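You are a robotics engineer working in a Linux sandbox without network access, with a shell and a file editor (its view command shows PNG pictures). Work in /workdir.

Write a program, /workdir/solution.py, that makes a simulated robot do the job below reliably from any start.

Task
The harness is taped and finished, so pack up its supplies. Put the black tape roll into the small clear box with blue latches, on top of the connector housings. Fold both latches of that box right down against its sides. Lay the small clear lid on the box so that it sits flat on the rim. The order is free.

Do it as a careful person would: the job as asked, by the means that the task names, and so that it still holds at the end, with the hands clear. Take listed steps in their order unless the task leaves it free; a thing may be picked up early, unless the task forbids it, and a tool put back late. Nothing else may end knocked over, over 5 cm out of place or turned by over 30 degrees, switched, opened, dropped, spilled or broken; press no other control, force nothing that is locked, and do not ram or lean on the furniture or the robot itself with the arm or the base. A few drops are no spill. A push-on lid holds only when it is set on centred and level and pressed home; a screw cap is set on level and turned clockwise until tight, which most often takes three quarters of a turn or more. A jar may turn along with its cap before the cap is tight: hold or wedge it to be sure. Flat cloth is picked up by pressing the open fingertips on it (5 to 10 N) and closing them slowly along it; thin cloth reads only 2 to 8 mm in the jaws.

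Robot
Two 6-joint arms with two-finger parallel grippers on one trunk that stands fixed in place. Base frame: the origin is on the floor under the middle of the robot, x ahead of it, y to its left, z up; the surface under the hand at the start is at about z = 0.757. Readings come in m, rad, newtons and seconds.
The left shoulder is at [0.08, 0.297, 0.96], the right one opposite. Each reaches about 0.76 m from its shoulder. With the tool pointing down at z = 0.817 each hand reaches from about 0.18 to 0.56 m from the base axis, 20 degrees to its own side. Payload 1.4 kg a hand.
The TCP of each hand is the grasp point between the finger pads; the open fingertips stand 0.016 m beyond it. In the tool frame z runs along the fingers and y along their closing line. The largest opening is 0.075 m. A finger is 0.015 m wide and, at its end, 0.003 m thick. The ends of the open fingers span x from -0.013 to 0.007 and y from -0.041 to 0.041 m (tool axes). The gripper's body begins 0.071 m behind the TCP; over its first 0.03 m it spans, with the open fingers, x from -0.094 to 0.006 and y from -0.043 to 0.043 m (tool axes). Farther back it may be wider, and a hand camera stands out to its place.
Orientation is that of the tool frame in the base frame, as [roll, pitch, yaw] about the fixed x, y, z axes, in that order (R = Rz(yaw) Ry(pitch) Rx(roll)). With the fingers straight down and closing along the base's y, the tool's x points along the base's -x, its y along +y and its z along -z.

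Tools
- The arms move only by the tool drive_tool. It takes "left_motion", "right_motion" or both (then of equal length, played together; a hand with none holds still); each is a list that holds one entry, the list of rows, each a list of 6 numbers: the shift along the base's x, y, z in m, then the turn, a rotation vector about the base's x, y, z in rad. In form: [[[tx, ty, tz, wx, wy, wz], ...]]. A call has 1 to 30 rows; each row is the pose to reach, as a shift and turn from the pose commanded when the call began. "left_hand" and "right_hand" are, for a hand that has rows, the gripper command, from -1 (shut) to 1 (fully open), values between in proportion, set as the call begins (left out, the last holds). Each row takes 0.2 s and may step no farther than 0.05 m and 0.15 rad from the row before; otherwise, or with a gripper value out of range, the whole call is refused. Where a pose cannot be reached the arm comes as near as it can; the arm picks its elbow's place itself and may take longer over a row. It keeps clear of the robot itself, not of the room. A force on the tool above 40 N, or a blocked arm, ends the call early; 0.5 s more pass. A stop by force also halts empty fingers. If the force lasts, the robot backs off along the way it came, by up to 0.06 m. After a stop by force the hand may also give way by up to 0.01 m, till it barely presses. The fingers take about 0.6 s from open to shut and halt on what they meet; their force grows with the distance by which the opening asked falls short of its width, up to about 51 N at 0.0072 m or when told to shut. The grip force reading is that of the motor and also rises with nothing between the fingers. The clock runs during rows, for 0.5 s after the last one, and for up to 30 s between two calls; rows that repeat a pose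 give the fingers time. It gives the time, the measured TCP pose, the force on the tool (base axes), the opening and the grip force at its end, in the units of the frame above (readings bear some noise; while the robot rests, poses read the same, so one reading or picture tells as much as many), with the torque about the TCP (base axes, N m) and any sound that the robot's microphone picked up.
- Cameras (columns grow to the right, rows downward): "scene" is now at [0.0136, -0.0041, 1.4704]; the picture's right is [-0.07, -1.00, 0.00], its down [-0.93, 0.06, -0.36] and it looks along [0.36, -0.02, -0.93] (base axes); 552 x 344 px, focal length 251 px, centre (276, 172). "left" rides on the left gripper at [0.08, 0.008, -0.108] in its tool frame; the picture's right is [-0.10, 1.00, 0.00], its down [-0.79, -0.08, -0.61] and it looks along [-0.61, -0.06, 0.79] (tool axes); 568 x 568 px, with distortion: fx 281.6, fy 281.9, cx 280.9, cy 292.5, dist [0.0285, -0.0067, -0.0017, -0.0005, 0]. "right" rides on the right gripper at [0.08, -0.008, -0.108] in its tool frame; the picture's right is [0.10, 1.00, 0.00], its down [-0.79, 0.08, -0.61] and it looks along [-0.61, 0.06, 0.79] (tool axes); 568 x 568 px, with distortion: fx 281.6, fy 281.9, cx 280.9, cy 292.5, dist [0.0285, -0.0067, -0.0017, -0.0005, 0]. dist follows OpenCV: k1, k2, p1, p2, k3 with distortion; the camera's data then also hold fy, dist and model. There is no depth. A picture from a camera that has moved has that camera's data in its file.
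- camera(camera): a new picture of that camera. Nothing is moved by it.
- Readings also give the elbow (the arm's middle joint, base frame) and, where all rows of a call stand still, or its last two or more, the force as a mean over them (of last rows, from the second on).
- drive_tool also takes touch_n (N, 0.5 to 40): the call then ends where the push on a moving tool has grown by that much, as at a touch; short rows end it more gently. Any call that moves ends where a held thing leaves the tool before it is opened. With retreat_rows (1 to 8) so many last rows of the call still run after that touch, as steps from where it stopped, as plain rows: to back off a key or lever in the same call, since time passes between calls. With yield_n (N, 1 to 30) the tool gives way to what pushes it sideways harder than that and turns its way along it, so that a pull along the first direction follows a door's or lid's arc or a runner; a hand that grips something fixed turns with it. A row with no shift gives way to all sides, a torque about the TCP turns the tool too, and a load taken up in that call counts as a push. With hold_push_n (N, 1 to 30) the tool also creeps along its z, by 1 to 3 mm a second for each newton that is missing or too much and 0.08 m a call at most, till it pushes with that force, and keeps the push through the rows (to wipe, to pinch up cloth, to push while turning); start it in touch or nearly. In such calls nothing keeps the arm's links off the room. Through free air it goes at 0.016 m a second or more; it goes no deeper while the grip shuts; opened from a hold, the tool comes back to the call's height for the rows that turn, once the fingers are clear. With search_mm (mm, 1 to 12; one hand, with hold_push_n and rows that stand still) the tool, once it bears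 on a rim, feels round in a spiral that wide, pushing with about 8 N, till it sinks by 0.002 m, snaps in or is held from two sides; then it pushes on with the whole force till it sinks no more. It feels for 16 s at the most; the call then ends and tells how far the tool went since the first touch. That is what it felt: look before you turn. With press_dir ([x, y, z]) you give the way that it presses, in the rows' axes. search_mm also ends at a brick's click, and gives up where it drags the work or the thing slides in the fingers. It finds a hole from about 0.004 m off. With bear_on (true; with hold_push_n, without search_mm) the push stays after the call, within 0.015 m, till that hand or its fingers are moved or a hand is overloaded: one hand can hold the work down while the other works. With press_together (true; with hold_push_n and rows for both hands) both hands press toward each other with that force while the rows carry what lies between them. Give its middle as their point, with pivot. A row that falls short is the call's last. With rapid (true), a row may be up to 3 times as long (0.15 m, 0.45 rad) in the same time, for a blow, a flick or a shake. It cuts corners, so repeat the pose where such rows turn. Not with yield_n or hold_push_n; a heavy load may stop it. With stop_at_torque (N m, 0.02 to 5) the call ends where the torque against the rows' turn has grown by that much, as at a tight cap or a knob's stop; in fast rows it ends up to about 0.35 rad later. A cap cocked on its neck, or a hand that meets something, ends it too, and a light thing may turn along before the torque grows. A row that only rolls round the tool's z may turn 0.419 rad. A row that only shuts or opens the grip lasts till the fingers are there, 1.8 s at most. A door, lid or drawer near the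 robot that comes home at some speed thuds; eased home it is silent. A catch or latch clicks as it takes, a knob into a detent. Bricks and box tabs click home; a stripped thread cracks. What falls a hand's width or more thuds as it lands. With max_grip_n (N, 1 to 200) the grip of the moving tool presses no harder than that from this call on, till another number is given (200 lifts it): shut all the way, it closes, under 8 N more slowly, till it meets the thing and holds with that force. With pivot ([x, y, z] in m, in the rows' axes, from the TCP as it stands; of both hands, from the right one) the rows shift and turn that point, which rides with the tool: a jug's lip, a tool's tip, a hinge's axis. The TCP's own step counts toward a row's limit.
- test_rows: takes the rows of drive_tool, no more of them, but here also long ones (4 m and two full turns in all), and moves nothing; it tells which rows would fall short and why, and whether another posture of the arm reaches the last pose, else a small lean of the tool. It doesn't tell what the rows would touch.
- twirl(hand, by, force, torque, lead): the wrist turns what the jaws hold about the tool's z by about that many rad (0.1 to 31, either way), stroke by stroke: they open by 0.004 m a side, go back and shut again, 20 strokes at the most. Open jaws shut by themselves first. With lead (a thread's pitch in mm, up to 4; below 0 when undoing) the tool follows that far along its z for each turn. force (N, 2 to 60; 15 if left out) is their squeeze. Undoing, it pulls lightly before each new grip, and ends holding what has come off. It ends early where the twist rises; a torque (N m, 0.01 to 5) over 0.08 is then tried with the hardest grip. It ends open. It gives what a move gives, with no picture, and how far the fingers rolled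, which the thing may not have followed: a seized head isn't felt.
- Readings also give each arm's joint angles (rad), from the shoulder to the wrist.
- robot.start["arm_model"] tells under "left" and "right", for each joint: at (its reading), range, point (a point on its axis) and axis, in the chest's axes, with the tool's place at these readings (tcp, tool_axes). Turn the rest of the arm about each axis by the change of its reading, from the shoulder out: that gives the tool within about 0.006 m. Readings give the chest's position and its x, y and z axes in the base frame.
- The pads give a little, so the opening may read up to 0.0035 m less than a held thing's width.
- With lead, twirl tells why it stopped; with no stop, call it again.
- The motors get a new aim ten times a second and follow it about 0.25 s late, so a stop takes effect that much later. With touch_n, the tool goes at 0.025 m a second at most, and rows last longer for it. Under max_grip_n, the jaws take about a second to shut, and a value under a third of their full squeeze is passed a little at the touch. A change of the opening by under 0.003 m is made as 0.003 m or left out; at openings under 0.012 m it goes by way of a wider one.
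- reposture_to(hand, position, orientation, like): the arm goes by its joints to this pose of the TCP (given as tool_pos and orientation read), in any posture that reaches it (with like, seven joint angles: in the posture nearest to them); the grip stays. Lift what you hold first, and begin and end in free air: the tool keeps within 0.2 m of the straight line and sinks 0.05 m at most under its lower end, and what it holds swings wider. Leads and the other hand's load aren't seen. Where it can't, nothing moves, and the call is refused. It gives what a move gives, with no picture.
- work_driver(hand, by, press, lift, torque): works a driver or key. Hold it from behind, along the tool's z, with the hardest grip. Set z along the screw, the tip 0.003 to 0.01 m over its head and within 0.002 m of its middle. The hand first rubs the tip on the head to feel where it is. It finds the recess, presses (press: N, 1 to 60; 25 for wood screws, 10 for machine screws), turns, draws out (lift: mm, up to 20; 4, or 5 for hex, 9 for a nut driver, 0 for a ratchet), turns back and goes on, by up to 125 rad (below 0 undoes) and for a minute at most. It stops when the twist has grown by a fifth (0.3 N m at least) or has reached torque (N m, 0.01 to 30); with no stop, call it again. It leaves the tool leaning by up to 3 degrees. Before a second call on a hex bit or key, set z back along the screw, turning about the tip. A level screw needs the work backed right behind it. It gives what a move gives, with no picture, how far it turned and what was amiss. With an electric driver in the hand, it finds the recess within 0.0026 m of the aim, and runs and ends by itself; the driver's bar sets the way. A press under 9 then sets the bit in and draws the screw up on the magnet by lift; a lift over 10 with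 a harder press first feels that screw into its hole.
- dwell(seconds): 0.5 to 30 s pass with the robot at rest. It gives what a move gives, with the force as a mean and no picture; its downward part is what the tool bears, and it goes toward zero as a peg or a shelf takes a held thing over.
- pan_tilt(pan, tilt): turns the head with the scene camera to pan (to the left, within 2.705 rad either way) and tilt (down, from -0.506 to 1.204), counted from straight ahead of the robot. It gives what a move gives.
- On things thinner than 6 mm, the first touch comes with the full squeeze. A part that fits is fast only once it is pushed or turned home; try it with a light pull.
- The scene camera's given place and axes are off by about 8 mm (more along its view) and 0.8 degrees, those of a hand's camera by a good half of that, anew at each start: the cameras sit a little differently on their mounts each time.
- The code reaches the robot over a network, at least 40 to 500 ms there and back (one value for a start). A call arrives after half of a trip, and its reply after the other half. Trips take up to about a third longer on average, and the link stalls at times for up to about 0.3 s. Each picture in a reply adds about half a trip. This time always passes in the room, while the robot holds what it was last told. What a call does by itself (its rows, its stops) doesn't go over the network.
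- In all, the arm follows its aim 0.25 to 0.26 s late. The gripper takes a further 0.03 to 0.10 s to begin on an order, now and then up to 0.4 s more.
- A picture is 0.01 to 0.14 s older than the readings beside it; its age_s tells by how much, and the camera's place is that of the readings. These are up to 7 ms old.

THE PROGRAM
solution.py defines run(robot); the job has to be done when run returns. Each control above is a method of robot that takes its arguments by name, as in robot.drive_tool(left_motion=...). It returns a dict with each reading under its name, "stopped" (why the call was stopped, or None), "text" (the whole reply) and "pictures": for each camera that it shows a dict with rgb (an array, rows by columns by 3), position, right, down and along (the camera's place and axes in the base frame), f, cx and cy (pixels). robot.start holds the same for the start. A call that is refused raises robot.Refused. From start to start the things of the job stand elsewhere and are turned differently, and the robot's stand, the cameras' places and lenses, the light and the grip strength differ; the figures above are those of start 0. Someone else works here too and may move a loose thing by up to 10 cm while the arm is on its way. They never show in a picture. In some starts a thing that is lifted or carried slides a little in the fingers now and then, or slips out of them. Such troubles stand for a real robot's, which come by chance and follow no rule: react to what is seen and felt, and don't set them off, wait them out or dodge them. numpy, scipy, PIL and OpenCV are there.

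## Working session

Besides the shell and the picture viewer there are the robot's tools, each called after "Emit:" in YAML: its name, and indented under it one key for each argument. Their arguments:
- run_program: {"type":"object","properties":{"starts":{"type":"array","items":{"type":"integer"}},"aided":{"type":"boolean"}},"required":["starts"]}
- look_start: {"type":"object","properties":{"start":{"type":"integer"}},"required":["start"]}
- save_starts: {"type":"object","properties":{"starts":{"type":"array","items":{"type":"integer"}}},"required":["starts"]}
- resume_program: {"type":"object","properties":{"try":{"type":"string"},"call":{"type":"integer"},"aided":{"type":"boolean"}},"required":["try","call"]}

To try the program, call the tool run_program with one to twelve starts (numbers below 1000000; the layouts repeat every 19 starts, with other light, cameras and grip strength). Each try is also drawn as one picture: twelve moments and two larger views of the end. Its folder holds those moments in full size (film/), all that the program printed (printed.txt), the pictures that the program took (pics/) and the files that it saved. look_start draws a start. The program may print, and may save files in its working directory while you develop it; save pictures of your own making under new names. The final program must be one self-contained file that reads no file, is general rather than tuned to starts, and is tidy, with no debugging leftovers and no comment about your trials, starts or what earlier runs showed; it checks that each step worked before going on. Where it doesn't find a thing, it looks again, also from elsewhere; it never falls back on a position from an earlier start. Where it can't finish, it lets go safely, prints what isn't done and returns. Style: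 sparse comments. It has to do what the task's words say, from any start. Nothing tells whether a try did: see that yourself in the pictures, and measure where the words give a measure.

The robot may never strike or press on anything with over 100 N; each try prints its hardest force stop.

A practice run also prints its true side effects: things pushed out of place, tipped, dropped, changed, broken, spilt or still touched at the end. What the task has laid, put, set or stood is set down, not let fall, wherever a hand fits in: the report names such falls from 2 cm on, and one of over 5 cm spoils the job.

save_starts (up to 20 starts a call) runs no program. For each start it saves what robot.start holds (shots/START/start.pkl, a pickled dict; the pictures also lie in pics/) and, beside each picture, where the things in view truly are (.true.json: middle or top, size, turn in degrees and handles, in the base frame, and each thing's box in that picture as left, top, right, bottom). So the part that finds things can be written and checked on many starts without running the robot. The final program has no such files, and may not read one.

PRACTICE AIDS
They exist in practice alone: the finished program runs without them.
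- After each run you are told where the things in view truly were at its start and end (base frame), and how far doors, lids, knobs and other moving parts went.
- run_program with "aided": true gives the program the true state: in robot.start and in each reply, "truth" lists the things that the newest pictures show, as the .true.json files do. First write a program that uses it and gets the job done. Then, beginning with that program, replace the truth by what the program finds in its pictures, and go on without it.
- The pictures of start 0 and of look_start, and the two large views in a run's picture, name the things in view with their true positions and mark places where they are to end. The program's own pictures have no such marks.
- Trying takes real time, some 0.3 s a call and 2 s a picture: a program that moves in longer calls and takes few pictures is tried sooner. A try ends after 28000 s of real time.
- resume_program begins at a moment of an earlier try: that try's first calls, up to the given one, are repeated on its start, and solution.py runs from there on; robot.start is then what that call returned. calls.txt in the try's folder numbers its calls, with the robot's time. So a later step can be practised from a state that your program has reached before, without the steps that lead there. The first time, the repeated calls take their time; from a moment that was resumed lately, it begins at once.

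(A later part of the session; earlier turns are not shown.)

```bash
cd /workdir && ls src dev && wc -l src/*.py && cat src/g_things.py
```

```text
dev:
a.png
an1.py
b.png
base0.py
build.sh
cal0.pkl
cal1.pkl
cal7.pkl
calib.py
camerr.py
drawbox.py
dry.py
e1.py
e2.py
e3.py
e4.py
e5.py
e6.py
fake.py
fit1.py
kin0.py
lag.py
load.py
mk_onbox.py
mont.py
o0.txt
o17.txt
onbox.pkl
plan1.py
sfm.py
src_v4
src_v5
src_v6
sub.py
t1.py
t10.py
t11.py
t12.py
t13.py
t14.py
t15.py
t16.py
t17.py
t18.py
t19.py
t2.py
t20.py
t21.py
t22.py
t23.py
t24.py
t25.py
t26.py
t27.py
t28.py
t29.py
t3.py
t30.py
t31.py
t32.py
t33.py
t34.py
t35.py
t36.py
t37.py
t38.py
t39.py
t4.py
t40.py
t41.py
t42.py
t43.py
t44.py
t45.py
t46.py
t47.py
t48.py
t49.py
t5.py
t50.py
t51.py
t52.py
t53.py
t54.py
t55.py
t56.py
t57.py
t58.py
t59.py
t6.py
t7.py
t8.py
t9.py
tab.py
tcal.py
tips.py
which
x1.py
x10.py
x11.py
x12.py
x13.py
x14.py
x15.py
x16.py
x2.py
x3.py
x4.py
x5.py
x6.py
x7.py
x8.py
x9.py
x_common.py
z.py

src:
a_geom.py
b_kin.py
c_body.py
d_view.py
e_calib.py
f_box.py
g_things.py
h_rig.py
i_plan.py
j_job.py
   68 src/a_geom.py
   99 src/b_kin.py
   75 src/c_body.py
  129 src/d_view.py
  238 src/e_calib.py
  220 src/f_box.py
  217 src/g_things.py
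  231 src/h_rig.py
  259 src/i_plan.py
  418 src/j_job.py
 1954 total


# ---------------------------------------------------------------- finding the tape, the lid and what is in the way

TAPE_RADIUS, TAPE_HEIGHT, CORE_RADIUS = 0.03, 0.0185, 0.018
LID_HALF, LID_HEIGHT, LID_RIB = np.array([0.0605, 0.078]), 0.02, 0.005
TESTER_HEIGHT = 0.085


def climb(score, start, steps):
    """The arguments near start at which a score is highest."""
    simplex = np.r_[[np.zeros(len(steps))], np.eye(len(steps))]
    best = optimize.minimize(lambda x: -score(start + x * steps), simplex[0], method="Nelder-Mead",
                             options=dict(initial_simplex=simplex, xatol=0.03, fatol=1e-4, maxfev=80 * len(steps)))
    return start + best.x * steps


def contrast(views, measure, place, probes):
    """Mean excess of a layer at some points over others, row by row. probes(view) gives the two sets of points."""
    total = weight = 0
    for view in views:
        more, less = probes(view)
        excess = view.sample(measure, more) - view.sample(measure, less)
        near = np.linalg.norm(place - view.t) ** -2
        total, weight = total + near * np.nansum(excess, 1), weight + near * np.isfinite(excess).sum(1)
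    return total / (weight + 0.1 * np.mean(weight) + 1e-9)


def tan(view):
    c = relative(view)
    return np.clip((c[..., 0] - c[..., 2]) + 0.3 * (c[..., 1] - 0.4), -0.1, 0.5)


def darkness(view):
    return np.clip(0.9 - relative(view).max(2), 0, 0.4)


class Tape:
    """The roll, lying flat: the middle of its top face, and its size."""

    def __init__(self, top, scale=1.0):
        self.top, self.scale = top, scale

    def obstacle(self):
        def distance(points):
            return np.maximum(np.linalg.norm((points - self.top)[..., :2], axis=-1) - TAPE_RADIUS * self.scale,
                              points[..., 2] - self.top[2])

        return distance

    def balls(self):
        middles = [self.top - 0.009 * Z + 0.021 * self.scale * level(k * np.pi / 5) for k in range(10)]
        return np.c_[middles, np.full(10, 0.014)]

    def agreement(self, views):
        """How clearly the card core stands out from the tape round it."""
        ring = np.array([level(angle) for angle in np.linspace(0, 2 * np.pi, 48, endpoint=False)])
        core = self.scale * CORE_RADIUS
        more = self.top + np.array([-0.0006, 0.0006])[:, None, None] * ring + core * ring
        less = self.top + np.array([-0.0035, 0.0035])[:, None, None] * ring + core * ring
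        return contrast(views, tan, self.top, lambda view: (more, less)).mean()

    def greyness(self, views):
        ring = self.top + 0.024 * self.scale * np.array([[level(k * np.pi / 12) for k in range(24)]])
        values = np.array([view.sample(darkness, ring) for view in views])
        return values[np.isfinite(values)]

    def refined(self, views, steps=(0.002, 0.002, 0.002, 0.03)):
        x = climb(lambda x: Tape(x[:3], x[3]).agreement(views), np.r_[self.top, self.scale], np.array(steps))
        return Tape(x[:3], x[3])

    def nearby(self, view, reach):
        """The roll as one view has it, within a reach of where it is expected."""
        tops = self.top + grid(np.zeros(3), reach, 0.0015).reshape(-1, 3) @ view.R.T
        best = max((Tape(top, self.scale) for top in tops), key=lambda tape: tape.agreement([view]))
        return best.refined([view], (0.002, 0.002, 0.002, 0))


def spot_tape(views, middle, reach):
    """Rough place of the roll with its top at the height of middle, or None."""
    points = grid(middle, reach, 0.002)
    card, dark = blend(views, tan, points)[0], blend(views, darkness, points)[0]

    def roll(x, y):
        r = np.hypot(x, y)[35:-35, 35:-35]
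        wound = (r > 0.023) & (r < 0.029)
        yield card, versus(np.abs(r - CORE_RADIUS) < 0.0025, wound)
        yield dark, 0.5 * wound / wound.sum()

    score, offset, _ = best_match(roll, 0.002, [0])
    return Tape(middle + offset) if score > 0.08 else None


def find_tape(views, table, box, expected):
    """The roll where it is expected, in the box or on the table; or None."""
    if expected and (tape := expected.refined(views, (0.002, 0.002, 0.001, 0))).agreement(views) > 0.05:
        return tape
    places = (box.centre + (HOUSINGS + TAPE_HEIGHT) * Z, 0.07), (np.r_[0.53, -0.1, table + TAPE_HEIGHT], 0.4)
    found = [tape.refined(views) for place in places if (tape := spot_tape(views, *place))]
    return max((tape for tape in found if tape.agreement(views) > 0.06), default=None,
               key=lambda tape: tape.agreement(views))


def tint(view):
    """The faint green of clear plastic over the table, about 1; NaN where something else is behind it."""
    c = np.log(relative(view) + 0.05)
    red, green, blue = np.moveaxis(cv2.blur(c, (5, 5)), 2, 0)
    plain = (np.abs(red - green) < 0.06) & (np.abs((red + green) / 2 - blue - 0.05) < 0.13) & (green > -0.6)
    return np.where(plain, c @ [-23, 44, -23], np.nan)


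class Lid:
    """The lid, lying level: the middle of its underside, its turn, and the box that it lies on, if any."""

    def __init__(self, centre, yaw, box=None):
        self.centre, self.yaw, self.axes, self.box = centre, yaw, rot(yaw * Z), box

    def obstacle(self):
        return block(self.centre + LID_HEIGHT / 2 * Z, self.axes, np.r_[LID_HALF, LID_HEIGHT / 2])

    def balls(self):
        places = np.array(list(itertools.product(np.linspace(-1, 1, 5), np.linspace(-1, 1, 6), [1])))
        middles = self.centre + places * np.r_[LID_HALF - 0.008, LID_HEIGHT / 2] @ self.axes.T
        return np.c_[middles, np.full(len(places), 0.014)]

    def agreement(self, views, shifts):
        """How clearly the tint ends at the outline, for shifts a millimetre apart along each of the two axes.

        On the box, only the sides that are turned away from a camera stand out.
        """
        outs = np.array([level(self.yaw + k * np.pi / 2) for k in range(4)])
        sides = np.tile(LID_HALF, 2)[:, None] * outs
        across = (shifts[0] + np.arange(-5, len(shifts) + 3) / 1000)[:, None, None] * outs
        along = np.linspace(-0.8, 0.8, 64)[:, None] * np.roll(sides, 1, 0)[:, None]
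        total, weight = np.zeros((2, len(shifts), 4))
        for view in views:
            far = ((view.t - self.centre - sides) * outs).sum(1) < 0.01
            edges = self.centre + sides + np.where(far, 0.9 * LID_HEIGHT, np.nan if self.box else 0)[:, None] * Z
            points = ((edges + across)[:, :, None] + along).reshape(-1, 64, 3)
            values = view.sample(tint, points) + (view.sample(self.box.blind_spots, points) if self.box else 0)
            patches = np.lib.stride_tricks.sliding_window_view(values.reshape(-1, 4, 8, 8), 4, axis=0)
            count = np.isfinite(patches).sum((3, 4))
            means = np.nansum(patches, (3, 4)) / np.where(count > 16, count, np.nan)
            steps, near = np.clip(means[:-5] - means[5:], -1, 1), np.linalg.norm(self.centre - view.t) ** -2
            total += near * np.nansum(steps, 2)
            weight += near * np.isfinite(steps).sum(2)
        total, weight = (sums[:, :2] + sums[::-1, 2:] for sums in (total, weight))
        return total / (weight + 0.3 * weight.max() + 1e-9)

    def nearby(self, views, reach, turn):
        """The score and the place of the lid within a reach and a turn of where it is expected."""
        shifts, found = np.arange(-reach, reach + 0.0005, 0.001), []
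        for angle in np.linspace(-turn, turn, 17):
            lid = Lid(self.centre, self.yaw + angle, self.box)
            scores = lid.agreement(views, shifts) - 2 * np.abs(shifts)[:, None] - 0.1 * abs(angle)
            centre = lid.centre + lid.axes[:, :2] @ shifts[scores.argmax(0)]
            found.append((scores.max(0), Lid(centre, lid.yaw, self.box)))
        scores, lid = max(found, key=lambda option: option[0].sum())
        return scores.min(), lid


def spot_lid(views, middle, reach, others):
    """Rough place of the lid with its underside at the height of middle."""
    points = grid(middle + 0.01 * Z, reach, 0.003)
    tinted, count = blend(views, tint, points)
    seen = (count > 0) & (np.min([distance(points) for distance in others], axis=0) > 0.003)
    around = [cv2.GaussianBlur(image.astype(float), (0, 0), 3) for image in (tinted * seen, seen)]
    detail = np.clip(tinted - around[0] / np.maximum(around[1], 1e-3), -0.6, 0.6) * seen

    def corners(x, y):
        def side(across, along, half):
            beyond, beside = across - half[0], np.abs(along) < 0.8 * half[1]
            return versus(beside & (np.abs(beyond + 0.004) < 0.004), beside & (np.abs(beyond - 0.009) < 0.005))

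        for a, b in itertools.product((1, -1), repeat=2):
            yield detail, side(a * x, y, LID_HALF) + side(b * y, x, LID_HALF[::-1])

    score, offset, yaw = best_match(corners, 0.003, np.arange(0, np.pi, 0.05))
    SC.append(score)
    return Lid(middle + offset, yaw)
SC = []

def find_lid(views, table, box, others, on_box):
    """The lid on the box or on the table, or None."""
    if on_box:
        lid = Lid(box.rim(), box.yaw, box).nearby(views, 0.045, 0.48)[1]
    else:
        lid = spot_lid(views, np.r_[0.45, -0.05, table], 0.4, others + [box.obstacle()])
    score, lid = lid.nearby(views, 0.008, 0.08)
    return lid if score > 0.18 else None


def slate(view):
    """Pixels of the dark blue-grey of the tester's case."""
    red, green, blue = np.moveaxis(cv2.GaussianBlur(relative(view), (0, 0), 1.5), 2, 0)
    return (blue < 0.6) & (blue > 1.14 * red) & (green < 1.08 * blue) & (green > 0.75 * blue)


def find_tester(views, table, known):
    """The tester as an obstacle: the hull of the sides that face the robot, where nothing known stands."""
    step, reach, middle = 0.004, 0.44, np.r_[WORK_AREA[:2] + [0.25, -0.1], table]
    points = grid(middle + 0.005 * Z, reach, step)
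    free = np.min([distance(points) for distance in known], axis=0) > 0.003
    sides = ndimage.binary_opening((blend(views, slate, points)[0] > 0.55) & free, np.ones((4, 4)))
    labels = ndimage.label(ndimage.binary_dilation(sides, iterations=6))[0] * sides
    taken = np.zeros(sides.shape, np.uint8)
    if sides.any():
        fill_hull(taken, np.argwhere(labels == np.bincount(labels[sides]).argmax())[:, ::-1])
    field = ndimage.distance_transform_edt((taken == 0) | ~free) * step if sides.any() else np.ones(sides.shape)

    def distance(points):
        cells = np.nan_to_num((points[..., :2] - middle[:2] + reach) / step)
        beside = ndimage.map_coordinates(field, np.moveaxis(cells, -1, 0), order=1, cval=1.0)
        above = points[..., 2] - table - TESTER_HEIGHT
        return np.where(above > 0, np.hypot(beside, above), np.where(beside > 0, beside, above))

    return distance
```

```bash
cd /workdir && cat src/j_job.py
```

```text
# ---------------------------------------------------------------- the job

ROUNDS = 16
Carried = collections.namedtuple("Carried", "arm thing grasp width held")


class Job:
    def __init__(self, robot):
        self.rig = Rig(robot)
        self.arms, self.rng = self.rig.arms, self.rig.rng
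        self.table = WORK_AREA[2]
        self.box = self.home = self.tape = self.lid = self.tester = None
        self.holder = self.carried = self.way = None
        self.surveyed, self.lost, self.packed, self.flat = [], True, False, np.zeros(2, bool)

    def others(self, apart_from=None, floor=0.012):
        """Obstacles other than the box. The floor allows for the leads and small parts that lie about."""
        absent = (None, apart_from, self.carried and self.carried.thing)
        things = [thing.obstacle() for thing in (self.tape, self.lid) if thing not in absent]
        return [slab(self.table + floor), CHEST, self.tester, *things]

    def everything(self, apart_from=None, floor=0.012):
        return self.others(apart_from, floor) + self.box.blocks()

    def anything(self):
        """Obstacles while it is not known where things are."""
        return [slab(self.table + 0.06), CHEST]

    def park(self, arm, blocks=None):
        if np.abs(arm.q - arm.rest).max() > 0.1:
            arm.travel(arm.rest, blocks or self.everything())

    def clear_away(self, arm):
        if arm.tip[2] < self.table + 0.085:
            arm.relax()
            if not len(arm.load):
                arm.open(arm.width + 0.02)
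                arm.withdraw(-0.025 * arm.pose[1][:, 2])
            arm.withdraw(max(self.table + 0.095 - arm.tip[2], 0.01) * Z)
        if not len(arm.load):
            self.park(arm, self.anything())

    def let_go(self):
        """Open, raise and park the hands, except that one which carries a thing keeps it."""
        if self.carried and abs(self.carried.arm.width - self.carried.held) > 0.5 * self.carried.held:
            self.forget_load()
        for arm in 2 * sorted(self.arms, key=lambda arm: arm is self.holder):
            with contextlib.suppress(Setback):  # the other arm may have to make room first
                self.clear_away(arm)
        self.holder = None

    # ------------------------------------------------------------ looking

    def look_round(self, arm, targets, count, steep=False):
        if len(arm.load):
            return [arm.look()]
        views = []
        for q in viewpoints(arm, targets, count, self.anything(), self.rng, steep):
            arm.travel(q, self.anything(), 1)
            views.append(arm.look())
        self.park(arm, self.anything())
        return views

    def survey(self):
        """Look at the table from many postures, and fit the arms' errors and the table's height to the pictures."""
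        self.rig.call("pan_tilt", pan=0, tilt=0.95)
        box = spot_box([self.rig.overview()], self.table)
        middle = box.centre if box else WORK_AREA
        views = self.look_round(self.rig.left, [middle, middle, WORK_AREA - 0.1 * X], 12)
        views += self.look_round(self.rig.right, [middle, WORK_AREA - [0.12, 0.13, 0], WORK_AREA + [0.07, -0.2, 0]], 15)
        table = calibrate(views, [arm.chain for arm in self.arms])
        if table is None:
            for arm in self.arms:
                arm.chain.error = ERROR_MEAN.copy()
            raise Setback("the pictures do not fit together")
        self.table, self.surveyed = table, views
        return views

    def look_again(self):
        anywhere = [np.r_[self.rng.uniform(0.35, 0.68), self.rng.uniform(-0.4, 0.3), self.table] for _ in range(3)]
        places = [self.box and self.box.centre, self.tape and self.tape.top, self.lid and self.lid.centre]
        targets = [np.r_[place[:2], self.table + 0.01] for place in places if place is not None]
        targets += anywhere if len(targets) < 3 or self.lost else []
        return [view for arm in self.arms for view in self.look_round(arm, targets, len(targets) + 1, not self.lost)]

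    def observe(self):
        """Find out how everything stands."""
        views = self.look_again() if self.surveyed else self.survey()
        self.lost = True
        box = find_box(views, self.table, self.box)
        LOG('observe', self, views, box)
        if box is None:
            raise Setback("the box was not found")
        if not self.box or np.linalg.norm(box.centre - self.box.centre) > 0.03:
            self.home = box
        old, self.box, carried = self.box, box, self.carried and self.carried.thing
        self.flat &= (box.folded > FOLDED) | bool(self.packed)
        if self.packed:
            self.tape = Tape(following((self.tape.top, DOWN), old, box)[0], self.tape.scale)
        elif not isinstance(carried, Tape):
            self.tape = find_tape(views, self.table, box, self.tape)
            self.packed = self.tape and box.obstacle()(self.tape.top) < -0.01
        tape = [self.tape.obstacle()] if self.tape else []
        self.tester = self.tester or find_tester(self.surveyed, self.table, tape + [box.obstacle()])
        if not isinstance(carried, Lid):
            self.lid = find_lid(views, self.table, box, [self.tester] + tape, self.lid)
        LOG('observed', self, views)
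        if not (self.tape and self.lid):
            raise Setback(f"the {'lid' if self.tape else 'tape'} was not found")
        self.lost = False

    def go_to(self, way):
        arm, other = way.arm, self.rig.other(way.arm)
        self.way = way
        if other is not self.holder:
            self.park(other)
        arm.travel(way.q[0], self.everything(), None if self.carried else opening(way.width))

    def check_box(self, view, folds=(0.02, 0.02)):
        box = self.box.refined([view], [0.004, 0.004, 0.0005, 0.03, 0.001, *folds])
        LOG('check', self, view, box)
        if not box.fits([view], bare=True):
            raise Setback("the box is not as it was expected")
        self.box = box

    def come_to(self, way):
        """Bring a hand to the start of a way at the box, look, and return the poses for the box as it stands."""
        old = self.box
        self.go_to(way)
        self.check_box(way.arm.look())
        if np.linalg.norm(self.box.centre - old.centre) > 0.015:
            raise Setback("the box has moved")
        poses = [following(pose, old, self.box) for pose in way.poses]
        way.arm.settle(poses[0], 0.003)
        return poses

    # ------------------------------------------------------------ the box and its latches

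    def take_box(self, way):
        arm, poses = way.arm, self.come_to(way)
        arm.slide(poses[1], step=0.01)
        arm.settle(poses[1], 0.002)
        self.holder = arm
        arm.shut(30)
        LOG('took', self, arm)
        if not 0.001 < arm.width < 0.006:
            raise Setback("the fingers missed the wall of the box")
        return poses

    def leave_box(self):
        if self.holder:
            self.park(self.rig.other(self.holder))
            arm, self.holder = self.holder, None
            arm.relax()
            arm.open(0.024)
            arm.withdraw(0.04 * Z)

    def move_box(self, centre, yaw):
        self.leave_box()
        goal = Box(np.r_[centre[:2], self.box.centre[2]], yaw, self.box.scale, self.box.folded)
        found = ranked(way for arm in self.arms for way in moving_ways(arm, self.box, self.others(), goal))
        if not found:
            raise Setback("the box cannot be turned")
        arm, grasp = found[0].arm, self.take_box(found[0])[1]
        box = self.box
        stages = [Box(box.centre + s * (goal.centre - box.centre), box.yaw + s * wrap(yaw - box.yaw, np.pi), box.scale,
                      box.folded) for s in np.linspace(0.2, 1, 5)]
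        arm.slide(*[following(grasp, box, stage) for stage in stages], step=0.004)
        self.box = stages[-1]
        self.leave_box()
        self.check_box(arm.look())

    def hold_box(self, work, side):
        """Hold the box down so that the other hand can work on a latch. Returns the way of that hand."""
        cost, way, hold = paired(self.arms, work, self.box, self.others(), side)
        if self.holder:
            standing, aimed = (self.holder.balls(q)[0] for q in (self.holder.q, self.holder.aimed_joints()))
            for option in work(self.rig.other(self.holder), self.box, self.others(), side):
                if option.cost < cost + 1 and arm_gap(option, standing, aimed) > 0.02:
                    return option
        if way is None:
            raise Setback("a latch is out of reach")
        self.leave_box()
        old = self.box
        self.take_box(hold)
        hold.arm.push(hold.arm.q, -HOLD_DOWN * Z)
        LOG('held', self, hold.arm)
        return way._replace(poses=[following(pose, old, self.box) for pose in way.poses])

    def tilt_latch(self, side):
        way = self.hold_box(tilting_ways, side)
        arm = way.arm
        _, *arc, clear = self.come_to(way)
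        arm.slide(arc[0], step=0.01)
        arm.settle(arc[0], 0.002)
        arm.shut(50)
        LOG('pinched', self, arm, side)
        if not 0.003 < arm.width < 0.014:
            raise Setback("the fingers missed a latch")
        arm.slide(*arc[1:], step=0.005)
        LOG('tilted', self, arm, side)
        across = arm.pose[1][:, 1]
        self.box = self.box.with_fold(side, np.arctan(-across[2] / (across @ self.box.out(side))))
        arm.relax()
        arm.open(way.width)
        arm.slide(clear)
        self.check_latch(arm, side, TILTED)

    def sweep_latch(self, side):
        way = self.hold_box(sweeping_ways, side)
        arm, holder = way.arm, self.holder
        _, first, _, last, clear = self.come_to(way)
        out, held_at = self.box.out(side), holder.tip
        hub = shifted(last, -SWEEP_RADIUS * spoke(out, SWEEP_END))
        arm.slide(first, step=0.01)
        arm.settle(first, 0.002)
        angle, force, slid = self.box.folded[side] - 0.5, 2.5, 0.0
        while angle < SWEEP_END - 0.2 and force < (23 if angle > 2.2 else 31):
            goal = shifted(hub, SWEEP_RADIUS * spoke(out, min(angle + 0.35, SWEEP_END - 0.15)))
            outward = np.clip(slid / 0.01, 0, 0.45)  # against the fingertips' sliding toward the hinge
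            arm.push(arm.joints_for(goal), force * spoke(out, 0.62 * angle + 2.1 - outward))
            hub, held_at = shifted(hub, (holder.tip - held_at) * [1, 1, 0]), holder.tip
            reached = arm.tip - tip_of(hub) + FLEX * force * Z
            angle, before = np.arccos(np.clip(reached[2] / (SWEEP_RADIUS + 0.003), -1, 1)), angle
            slid = SWEEP_RADIUS * np.sin(angle) - reached @ out
            LOG('press %d a %.0f o %.0f' % (force, np.degrees(angle), 1e3 * reached @ out), self, arm, side)
            force += 2.5 * (angle < before + 0.12)
        self.box = self.box.with_fold(side, min(angle, SWEEP_END))
        arm.relax()
        arm.withdraw(clear[0] - last[0] + 0.02 * Z)
        self.check_latch(arm, side, SWEPT)

    def squeeze_latch(self, side):
        self.leave_box()
        found = [way for arm in self.arms for way in squeezing_ways(arm, self.box, self.others(), side)[:1]]
        if not found:
            raise Setback("a latch is out of reach")
        way = min(found, key=lambda way: way.cost + 0.3 * np.abs(way.q[0] - way.arm.q).max())
        arm = way.arm
        _, bite, rolled, clear = self.come_to(way)
        for _ in range(4):
            arm.slide(bite, step=0.01)
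            arm.settle(bite, 0.002)
            arm.shut(100, 0.0145)
            LOG('bite', self, arm, side)
            if arm.width < 0.024:
                break
            arm.slide(rolled, step=0.002)
            LOG('rolled', self, arm, side)
            arm.open(way.width)
        else:
            raise Setback("a latch does not give way")
        self.box = self.box.with_fold(side, max(self.box.folded[side], 2.9))
        arm.open(0.04)
        above_lip = shifted(rolled, 0.008 * Z)
        arm.slide(above_lip, step=0.01)
        arm.settle(above_lip, 0.0015)
        arm.shut(100)
        LOG('flat', self, arm, side)
        if not 0.008 < arm.width < 0.0145:
            raise Setback("a latch was not squeezed flat")
        self.box, self.flat[side] = self.box.with_fold(side, np.pi), True
        arm.open(0.04)
        arm.slide(clear)
        self.check_box(arm.look())

    def check_latch(self, arm, side, fold):
        self.check_box(arm.look(), 0.02 + 0.2 * np.eye(2)[side])
        if self.box.folded[side] < fold:
            raise Setback("a latch did not go far enough")

    def fold_latches(self):
        while sides := [side for side in (0, 1) if not self.flat[side]]:
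            side = min(sides, key=lambda side: latch_cost(self.arms, self.box, self.others(), side))
            if turn := handiest_turn(self.arms, self.box, self.others(), side):
                self.move_box(self.box.centre, self.box.yaw + turn)
            for stage, fold in ((self.tilt_latch, TILTED), (self.sweep_latch, SWEPT), (self.squeeze_latch, np.inf)):
                if self.box.folded[side] < fold:
                    stage(side)

    def box_astray(self):
        return (abs(wrap(self.box.yaw - self.home.yaw, np.pi)) > 0.3
                or np.linalg.norm(self.box.centre - self.home.centre) > 0.03)

    # ------------------------------------------------------------ the tape and the lid

    def reach_for(self, thing, taking_ways, putting_ways):
        """Bring a hand over a thing. Returns its way and what it sees from there."""
        way = best_taking((way for arm in self.arms for way in taking_ways(arm, thing, self.everything(thing, -0.005))),
                          lambda way: putting_ways(way.arm, thing, way.poses[1], way.width, self.box, self.others(thing)))
        if way is None:
            raise Setback("a thing is out of reach")
        self.go_to(way)
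        return way, way.arm.look()

    def pick_up(self, thing, way, poses, force, widths):
        arm, (over, grasp) = way.arm, poses
        arm.settle(over, 0.002)
        arm.slide(between(over, grasp, 0.45), step=0.008)
        arm.settle(between(over, grasp, 0.45), 0.002)
        arm.slide(grasp, step=0.008)
        arm.settle(grasp, 0.0015)
        arm.shut(force)
        LOG('grasped', self, arm)
        if not widths[0] < arm.width < widths[1]:
            raise Setback("the fingers missed what they were to take")
        p, R = arm.pose
        p = p + (tip_of(grasp) - arm.tip) @ R[:, 1] * R[:, 1]  # the jaws centre the thing between them
        balls = thing.balls()
        arm.load = np.c_[(balls[:, :3] - p) @ R, balls[:, 3]]
        self.carried = Carried(arm, thing, (p, grasp[1]), way.width, arm.width)
        arm.slide(over, step=0.008)

    def way_down(self, putting_ways):
        arm, thing, grasp, width, _ = self.carried
        found = putting_ways(arm, thing, grasp, width, self.box, self.others())
        if not found:
            self.put_back()
            raise Setback("the box is out of reach")
        return found[0]

    def forget_load(self):
        self.carried.arm.load, self.carried = np.zeros((0, 4)), None

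    def release(self):
        arm, width = self.carried.arm, self.carried.width
        self.forget_load()
        arm.relax()
        arm.slide(shifted(arm.pose, 0.004 * Z), step=ROW_SHIFT, grip=opening(width))  # rising, the tips drag nothing
        arm.open(width)
        arm.withdraw(0.05 * Z)

    def put_back(self):
        arm, grasp = self.carried.arm, self.carried.grasp
        arm.travel(arm.chain.reading(*shifted(grasp, 0.025 * Z)), self.everything())
        arm.slide(grasp, step=0.005)
        self.release()

    def pack_tape(self):
        if not self.carried:
            old = self.tape
            way, view = self.reach_for(old, tape_taking_ways, tape_putting_ways)
            self.tape = old.nearby(view, 0.012)
            LOG('tape', self, view, old)
            if self.tape.agreement([view]) < 0.06:
                raise Setback("the tape has moved")
            self.pick_up(self.tape, way, [shifted(pose, self.tape.top - old.top) for pose in way.poses], 25,
                         (0.048, 0.072) if way.width == WIDEST else (0.007, 0.026))
        arm, (_, down) = self.carried.arm, self.come_to(self.way_down(tape_putting_ways))
        arm.slide(shifted(down, 0.012 * Z), step=0.015)
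        arm.slide(shifted(down, -0.003 * Z), step=0.004)
        LOG('lowered', self, arm)
        self.release()
        self.tape = Tape(self.box.centre + (HOUSINGS + TAPE_HEIGHT) * Z, self.tape.scale)

    def lay_lid(self):
        if not self.carried:
            way, view = self.reach_for(self.lid, lid_taking_ways, lid_putting_ways)
            seen = self.lid.refined([view])
            LOG('lid', self, view, seen)
            distance, angle = apart((seen.centre, seen.axes), (self.lid.centre, self.lid.axes))
            if not self.lid.on_box and not (seen.fits([view]) and distance < 0.008 and angle < 0.08):
                raise Setback("the lid has moved")
            self.pick_up(self.lid, way, way.poses, 25, (0.002, 0.009))
        way = self.way_down(lid_putting_ways)
        arm, down = way.arm, way.poses[1]
        if apart(arm.pose, way.poses[0])[0] > 0.025:
            self.go_to(way)
            view = arm.look(clear_load=True)
            LOG('tape', self, view, self.tape.nearby(view, 0.0045))
            if self.tape.nearby(view, 0.0045).agreement([view]) < 0.03:
                return  # the box cannot be made out through the lid: the other hand has to look first
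        arm.slide(way.poses[0], step=0.005)
        arm.slide(shifted(down, 0.005 * Z), step=0.005)
        arm.settle(shifted(down, 0.005 * Z), 0.001)
        LOG('over', self, arm)
        arm.slide(shifted(down, -0.002 * Z), step=0.002)
        arm.settle(shifted(down, (arm.pose[0] - down[0]) * Z), 0.001)
        LOG('home', self, arm)
        self.release()
        self.lid = Lid(self.box.rim(), rot(self.box.yaw * Z), True)

    # ------------------------------------------------------------ the whole

    def undone(self):
        """What remains to be done, in order: what is amiss, and the step that mends it."""
        box, tape, lid = self.box, self.tape, self.lid
        seated = lid and (np.linalg.norm(lid.centre - box.rim()) < 0.005
                          and abs(wrap(heading(lid.axes[:, 0]) - box.yaw, np.pi)) < 0.05)
        steps = [(self.flat.all(), "the latches are not both folded down", self.fold_latches),
                 (not box or not self.box_astray(), "the box is not back in its place",
                  lambda: self.move_box(self.home.centre, self.home.yaw)),
                 (self.packed, "the tape is not in the box", self.pack_tape),
                 (seated, "the lid does not sit on the rim", self.lay_lid)]
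        return [step[1:] for step in steps if not step[0]]

    def work(self):
        for _ in range(ROUNDS):
            try:
                self.way = None
                self.let_go()
                self.observe()
                if not self.undone():
                    return
                self.undone()[0][1]()
            except Setback as setback:
                print(f"Setback: {setback}.")
                if self.way:
                    self.way.arm.shunned.append(self.way.q[0])
        try:
            self.let_go()
            if self.carried:
                self.put_back()
                self.let_go()
        except Setback as setback:
            print(f"Setback: {setback}.")
```

```bash
cd /workdir && cat src/a_geom.py src/d_view.py src/f_box.py
```

```text
"""Pack the tape roll into the clear box, fold its latches down and lay the lid on it."""
import collections
import contextlib
import itertools
import re

import cv2
import numpy as np
from scipy import ndimage, optimize, sparse
from scipy.spatial.transform import Rotation

HANDS = ("left", "right")
JOINTS = [0, 1, 3, 4, 5, 6]
X, Y, Z = np.eye(3)
DOWN = np.diag([-1.0, 1.0, -1.0])
WORK_AREA = np.array([0.5, 0.0, 0.757])  # middle of the table top within reach


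# ---------------------------------------------------------------- geometry

def rot(v):
    return cv2.Rodrigues(np.asarray(v, float))[0]


def rotvec(R):
    return Rotation.from_matrix(R).as_rotvec()


def unit(v):
    v = np.asarray(v, float)
    return v / np.linalg.norm(v, axis=-1, keepdims=True)


def square_up(M):
    U, _, V = np.linalg.svd(M)
    return U @ V


def skew(v):
    S = np.zeros(v.shape[:-1] + (3, 3))
    S[..., 2, 1], S[..., 0, 2], S[..., 1, 0] = v[..., 0], v[..., 1], v[..., 2]
    return S - np.swapaxes(S, -1, -2)


def wrap(angle, period=2 * np.pi):
    return (angle + period / 2) % period - period / 2


def level(angle):
    return np.array([np.cos(angle), np.sin(angle), 0.0])


def heading(v):
    return np.arctan2(v[1], v[0])


def tool(yaw, lean=0.0, roll=0.0):
    """Fingers down with the camera behind them along yaw, leant forward, then rolled about the fingers."""
    return rot(yaw * Z) @ rot(-lean * Y) @ DOWN @ rot(roll * Z)


def turned(pose, point, turn):
    Q = rot(turn)
    return point + Q @ (pose[0] - point), Q @ pose[1]


def shifted(pose, shift):
    return pose[0] + shift, pose[1]


# ---------------------------------------------------------------- pictures

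class View:
    """One picture with its camera. A hand camera's pose is corrected by its arm's errors."""

    def __init__(self, picture, arms, arm=None, load=()):
        self.rgb = np.ascontiguousarray(picture["rgb"])
        self.f = np.array([picture["f"], picture.get("fy", picture["f"])], float)
        self.centre = np.array([picture["cx"], picture["cy"]], float) - 0.5
        self.dist = np.array(picture.get("dist", np.zeros(5)), float)
        self.read_t = np.array(picture["position"], float)
        self.read_R = square_up(np.c_[picture["right"], picture["down"], picture["along"]])
        self.postures = [(a.chain, a.q, a.width) for a in arms]
        self.chain, self.load = arm and arm.chain, load
        if arm:
            self.q, self.slack, self.tool_pose, self.width = arm.q, arm.slack, arm.read, arm.width
        self.t, self.R = self.predicted()[:2]
        self.cache = {}

    def mounted(self):
        e = self.chain.error
        return self.read_t + self.tool_pose[1] @ e[MOUNT_SHIFT], self.read_R @ rot(e[MOUNT_TURN])

    def predicted(self):
        """The camera's pose by the arm's errors, and its derivative (turn, shift) by them."""
        if self.chain is None:
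            return self.read_t, self.read_R, None
        t, R, points, axes = self.chain.carry(self.q, self.slack, *self.mounted())
        joint = np.r_[axes.T, np.cross(axes, t - points).T]
        J = np.zeros((6, len(ERROR_MEAN)))
        J[:, OFFSET], J[:, SAG], J[:, PLAY] = joint, joint * self.chain.gravity(self.q), joint * self.slack
        J[:3, MOUNT_TURN], J[3:, MOUNT_SHIFT], J[3:, FOOT_SHIFT] = R, self.tool_pose[1], np.eye(3)
        return t, R, J

    def pixels(self, local):
        """Pixels of points in the camera's frame; far outside the picture for what it cannot see."""
        depth = np.maximum(local[..., 2], 1e-3)
        x, y = local[..., 0] / depth, local[..., 1] / depth
        r2 = np.minimum(x * x + y * y, 4.0)
        k1, k2, p1, p2, k3 = self.dist
        radial = 1 + r2 * (k1 + r2 * (k2 + r2 * k3))
        u = x * radial + 2 * p1 * x * y + p2 * (r2 + 2 * x * x)
        v = y * radial + 2 * p2 * x * y + p1 * (r2 + 2 * y * y)
        uv = np.stack([u, v], -1) * self.f + self.centre
        return np.where((r2 < 4.0)[..., None] & (local[..., 2:] > 0.01), uv, -1e4)

    def project(self, points):
        return self.pixels((np.asarray(points) - self.t) @ self.R)

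    def project_tool(self, points):
        """Pixels of points given in the frame of the camera's own tool."""
        (p, R), (t, axes) = self.tool_pose, self.mounted()
        return self.pixels((p + points @ R.T - t) @ axes)

    def normalised(self, uv):
        K = np.array([[self.f[0], 0, self.centre[0]], [0, self.f[1], self.centre[1]], [0, 0, 1]])
        return cv2.undistortPoints(np.asarray(uv, float).reshape(-1, 1, 2), K, self.dist).reshape(-1, 2)

    def rays(self, uv):
        xy = self.normalised(uv)
        return unit(np.c_[xy, np.ones(len(xy))] @ self.R.T)

    def on_plane(self, uv, z):
        rays = self.rays(uv)
        return self.t + rays * ((z - self.t[2]) / np.minimum(rays[:, 2], -1e-3))[:, None]

    def free(self, margin=4):
        """Mask of the pixels that the robot does not hide."""
        hidden = np.zeros(self.rgb.shape[:2], np.uint8)
        if self.chain:
            for side in (-1, 1):
                sections = [[[x, side * (self.width / 2 + y), z] for x in (edge, 0.006) for y in (0, t)]
                            for z, edge, t in np.r_[FINGER, [[-0.07, -0.092, 0.024]]]]
                for pair in zip(sections, sections[1:]):
                    fill_hull(hidden, self.project_tool(np.concatenate(pair)))
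            rail = itertools.product((-0.094, 0.007), (-0.042, 0.042), (-0.064, -0.11))
            fill_hull(hidden, self.project_tool(np.array(list(rail))))
            hidden[-60:] = 1
            for ball in self.load:
                fill_hull(hidden, self.project_tool(ball[:3] + ball[3] * BALL))
        for chain, q, width in self.postures:
            centres, radii = arm_balls(chain, q, width)
            first = len(radii) - UPPER_ARM if chain is self.chain else 0
            for centre, radius in zip(centres[first:], radii[first:]):
                fill_hull(hidden, self.project(centre + (radius + 0.004) * BALL))
        return cv2.dilate(hidden, cv2.getStructuringElement(cv2.MORPH_ELLIPSE, (2 * margin + 1,) * 2)) == 0

    def layer(self, measure):
        """An image made by measure(view), NaN where the robot is in the way."""
        if measure not in self.cache:
            if "free" not in self.cache:
                self.cache["free"] = self.free()
            self.cache[measure] = measure(self).astype(np.float32)
            self.cache[measure][~self.cache["free"]] = np.nan
        return self.cache[measure]

    def sample(self, measure, points):
        """Values of a layer at a two-dimensional array of points; NaN where they are not seen."""
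        uv = self.project(points).astype(np.float32)
        return cv2.remap(self.layer(measure), uv, None, cv2.INTER_LINEAR, borderValue=(np.nan,) * 4)


BALL = unit([v for v in itertools.product((-1, 0, 1), repeat=3) if any(v)])


def fill_hull(image, pixels):
    pixels = pixels[pixels[:, 0] > -5000]
    if len(pixels) > 2:
        cv2.fillConvexPoly(image, cv2.convexHull(np.round(pixels).astype(np.int32)), 1)


def grid(centre, reach, step):
    """A level square of points about a centre, indexed by x then y."""
    steps = np.arange(-round(reach / step), round(reach / step) + 1) * step
    return centre + steps[:, None, None] * X + steps[:, None] * Y


def blend(views, measure, points):
    """Mean of a layer over the views that see each point, near ones counting more, and how many do."""
    total = weight = count = 0
    for view in views:
        values = view.sample(measure, points)
        seen = np.isfinite(values)
        near = (view.t[2] - points[..., 2]) / np.linalg.norm(points - view.t, axis=-1) ** 3
        near = near.reshape(near.shape + (1,) * (values.ndim - 2)) * seen
        total, weight, count = total + np.nan_to_num(values) * near, weight + near, count + seen
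    return total / np.maximum(weight, 1e-9), count


# ---------------------------------------------------------------- finding the box

BOX_HALF = np.array([0.0575, 0.075])  # across the latches and along them, at the rim
BOX_HEIGHT, BOX_WALL, BOX_DRAFT, HOUSINGS = 0.055, 0.0025, 0.085, 0.014
HINGE_OUT, HINGE_UP, LATCH_HALF = 0.064, 0.049, 0.0418
LATCH_SECTION = np.array([[3, -1.5], [-1.5, -1.5], [-8, 24], [-7.5, 25.5], [1.6, 24.5]]) / 1000  # upright: out, up
BLUE = (0.045, 0.14)


def table_colour(view):
    if "white" not in view.cache:
        free = view.free()
        uv = np.round(view.project(grid(WORK_AREA, 0.3, 0.008))).reshape(-1, 2).astype(int)
        u, v = uv[((uv >= 0) & (uv < free.shape[::-1])).all(1)].T
        colours = view.rgb[v, u][free[v, u]].astype(float)
        colours = colours[(colours[:, 1] < 1.25 * colours[:, [0, 2]].min(1)) & (colours[:, 2] < 1.7 * colours[:, 0])]
        colours = colours if len(colours) > 20 else np.full((1, 3), 140.0)
        view.cache["white"] = np.median(colours[colours.sum(1) >= np.percentile(colours.sum(1), 40)], axis=0)
    return view.cache["white"]


def relative(view):
    return view.rgb / table_colour(view)


def blueness(view):
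    c = cv2.GaussianBlur(relative(view), (0, 0), 0.7)
    return np.clip((c[..., 2] - c[..., :2].max(-1)) / np.maximum(c[..., 2] + 0.1, 0.7), 0, 0.4)


def level_crossings(image, value):
    """Sub-pixel points at which an image passes a value, and the directions in which it falls there."""
    slope = np.nan_to_num(np.dstack(np.gradient(cv2.blur(image, (3, 3)))[::-1]))
    found = []
    for a, b, step in ((image[:-1], image[1:], [0, 1]), (image[:, :-1], image[:, 1:], [1, 0])):
        rows, cols = np.nonzero((a - value) * (b - value) < 0)
        share = (value - a[rows, cols]) / (b[rows, cols] - a[rows, cols])
        found.append(np.c_[np.c_[cols, rows] + share[:, None] * step, -unit(slope[rows, cols] + 1e-9)])
    return np.hsplit(np.concatenate(found)[::2], 2)


def outside_hull(view, corners, xy, outward):
    """Distance in pixels from edge points to that part of a convex body's outline which faces as they do."""
    local = (corners - view.t) @ view.R
    flat = local[:, :2] / np.maximum(local[:, 2:], 0.02)
    hull = flat[cv2.convexHull(flat.astype(np.float32), returnPoints=False).ravel()]
    edges = np.roll(hull, -1, 0) - hull
    normals = unit(np.c_[edges[:, 1], -edges[:, 0]])
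    beyond = (xy @ normals.T - (hull * normals).sum(1)) * view.f[0]
    return (beyond - 30 * (outward @ normals.T < 0)).max(1)


def best_match(pattern, step, turns):
    """Score, offset from the middle and turn at which every image of pattern(x, y) fits its kernel best."""
    flat = grid(np.zeros(3), 0.11, step)
    best = (-np.inf,)
    for turn in turns:
        local = flat @ rot(turn * Z)
        scores = np.min([cv2.filter2D(image.astype(np.float32), -1, kernel.astype(np.float32),
                                      borderType=cv2.BORDER_CONSTANT)
                         for image, kernel in pattern(local[..., 0], local[..., 1])], axis=0)
        cell = np.unravel_index(scores.argmax(), scores.shape)
        best = max(best, (scores[cell], *((np.array(cell) - len(scores) // 2) * step), turn))
    return best[0], np.array([best[1], best[2], 0]), best[3]


def versus(inside, outside):
    return inside / inside.sum() - outside / outside.sum()


class Box:
    """The box: the middle of its foot, its turn and size, and how far each latch is folded from upright."""

    def __init__(self, centre, yaw, scale=1.0, folded=(0.0, 0.0)):
        self.centre, self.yaw, self.scale, self.folded = centre, yaw, scale, np.array(folded, float)

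    def out(self, side):
        return level(self.yaw + side * np.pi)

    def rim(self):
        return self.centre + self.scale * BOX_HEIGHT * Z

    def hinge(self, side):
        return self.centre + self.scale * (HINGE_OUT * self.out(side) + HINGE_UP * Z)

    def latch(self, side):
        out = self.out(side)
        along = np.cross(Z, out)
        section = LATCH_SECTION @ [out, Z] @ rot(self.folded[side] * along).T
        return self.hinge(side) + self.scale * np.r_[section + LATCH_HALF * along, section - LATCH_HALF * along]

    def wall(self, k):
        """Middle, axes and half sizes of a wall: 0 and 2 bear the latches, 1 and 3 are the short ones."""
        out = level(self.yaw + k * np.pi / 2)
        along = np.cross(Z, out)
        axes = rot(BOX_DRAFT * along) @ np.c_[out, along, Z]
        top = self.centre + self.scale * ((BOX_HALF[k % 2] - BOX_WALL / 2) * out + BOX_HEIGHT * Z)
        half = self.scale * np.array([BOX_WALL / 2, BOX_HALF[1 - k % 2], BOX_HEIGHT / 2])
        return top - half[2] * axes[:, 2], axes, half

    def latch_block(self, side):
        out = self.out(side)
        along = np.cross(Z, out)
        axes = rot(self.folded[side] * along) @ np.c_[out, along, Z]
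        return block(self.hinge(side) + axes @ [-0.003, 0, 0.012], axes, [0.005, LATCH_HALF, 0.0135])

    def obstacle(self):
        return block(self.centre, rot(self.yaw * Z), self.scale * np.r_[BOX_HALF + [0.008, 0], BOX_HEIGHT])

    def blocks(self):
        """The four walls, the two latches and the housings."""
        housings = block(self.centre, rot(self.yaw * Z), np.r_[BOX_HALF - 0.005, HOUSINGS])
        return [block(*self.wall(k)) for k in range(4)] + [self.latch_block(0), self.latch_block(1), housings]

    def blind_spots(self, view):
        """A layer that is NaN at the latches and 0 elsewhere."""
        mask = np.zeros(view.rgb.shape[:2], np.uint8)
        for side in (0, 1):
            fill_hull(mask, view.project(self.latch(side)))
        return np.where(cv2.dilate(mask, np.ones((9, 9))), np.nan, 0)

    def covered(self, view, side, margin=0):
        """Blueness of the pixels inside a latch's outline."""
        blue = view.layer(blueness)
        mask = np.zeros(blue.shape, np.uint8)
        fill_hull(mask, view.project(self.latch(side)))
        values = blue[cv2.dilate(mask, np.ones((2 * margin + 1,) * 2)) > 0]
        return values[np.isfinite(values)]

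    def edge_level(self, view, side):
        """Blueness at a latch's edge, which is lower where it is seen through clear plastic."""
        return np.clip(0.45 * np.percentile(np.r_[0, self.covered(view, side, 10)], 85), *BLUE)

    def agreement(self, views, bare=False):
        """For each latch, its blue pixels and the share of blue inside its outline less that round it.

        Unless the box is known to be bare, a latch behind its wall may be hidden by the lid.
        """
        counts = np.zeros((4, 2))
        for view, side in itertools.product(views, (0, 1)):
            edge = self.edge_level(view, side)
            inside, near, far = (self.covered(view, side, margin) > edge for margin in (0, 3, 8))
            behind_wall = self.folded[side] > 1.8 and (view.t - self.hinge(side)) @ self.out(side) < -0.015
            expected = inside.sum() if behind_wall and not bare else len(inside)
            counts[:, side] += inside.sum(), expected, far.sum() - near.sum(), len(far) - len(near)
        return counts[0], (counts[0] + 100) / (counts[1] + 100) - counts[2] / (counts[3] + 200)

    def fits(self, views, bare=False):
        blue, share = self.agreement(views, bare)
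        return blue.sum() > 300 and share.min() > 0.38 and share.mean() > 0.55

    def with_fold(self, side, fold):
        return Box(self.centre, self.yaw, self.scale, np.where(np.arange(2) == side, fold, self.folded))

    def refined(self, views, spread, gates=(30, 12, 5, 3)):
        """The box fitted to the blue outlines. spread: how far x, y, z, turn, size and the two folds may be off."""
        def box(x):
            return Box(x[:3], x[3], x[4], x[5:])

        def misses(x, outlines):
            latches = [box(x).latch(side) for side in (0, 1)]
            return [outside_hull(view, latches[side], *np.hsplit(points, 2)) for view, side, points in outlines]

        x = prior = np.r_[self.centre, self.yaw, self.scale, self.folded]
        spread, outlines = np.array(spread), []
        for view, side in itertools.product(views, (0, 1)):
            uv, outward = level_crossings(view.layer(blueness), self.edge_level(view, side))
            if len(uv):
                outlines.append((view, side, np.c_[view.normalised(uv), outward]))
        for gate in gates:
            near = [(view, side, points[np.abs(miss) < gate])
                    for (view, side, points), miss in zip(outlines, misses(x, outlines))]
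            near = [outline for outline in near if len(outline[2]) > 8]

            def residuals(x):
                miss = np.concatenate([np.zeros(0)] + misses(x, near)) / (gate / 5)
                return np.r_[0.3 * miss / (1 + miss ** 2) ** 0.25, (x - prior) / spread]

            x = optimize.least_squares(residuals, x, x_scale=spread, max_nfev=10).x
        return box(x)


def spot_box(views, table, folded=(0.0, 0.0)):
    """Rough place of the box, or None."""
    middle = np.r_[WORK_AREA[:2], table]
    places = [Box(np.zeros(3), 0, 1, folded).latch(side).mean(0) for side in (0, 1)]
    blues = [blend(views, blueness, grid(middle + place[2] * Z, 0.36, 0.003))[0] for place in places]

    def latches(x, y):
        for place, blue in zip(places, blues):
            bar = (np.abs(x - place[0]) < 0.005) & (np.abs(y) < 0.04)
            yield blue, versus(bar, (np.abs(x - place[0]) < 0.045) & (np.abs(y) < 0.065) & ~bar)

    score, offset, yaw = best_match(latches, 0.003, np.arange(0, np.pi * (1 + (np.ptp(folded) > 0.3)), 0.06))
    return Box(middle + offset, yaw, 1, folded) if score > 0.06 else None


def find_box(views, table, expected):
    """The box where it is expected or, failing that, wherever it stands and however its latches are; or None."""
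    def guesses():
        if expected:
            yield expected, 0.03
            yield spot_box(views, expected.centre[2], expected.folded), 0.03
        for folded in (0, 0), (0, 1.3), (0, np.pi), (1.3, np.pi), (np.pi, np.pi):
            yield spot_box(views, table, folded), 0.3

    found = []
    for box, doubt in (guess for guess in guesses() if guess[0]):
        for gates in (30, 12), (30, 12, 5, 3):
            box = box.refined(views, [0.007, 0.007, doubt / 100, 0.07, doubt / 40, doubt, doubt], gates)
        if box.fits(views):
            found.append(box)
            if box.agreement(views)[1].min() > 0.7:
                break
    box = max(found, default=None, key=lambda box: np.dot(*box.agreement(views)))
    if box and expected and np.cos(box.yaw - expected.yaw) < 0:
        return Box(box.centre, box.yaw + np.pi, box.scale, box.folded[::-1])
    return box
```

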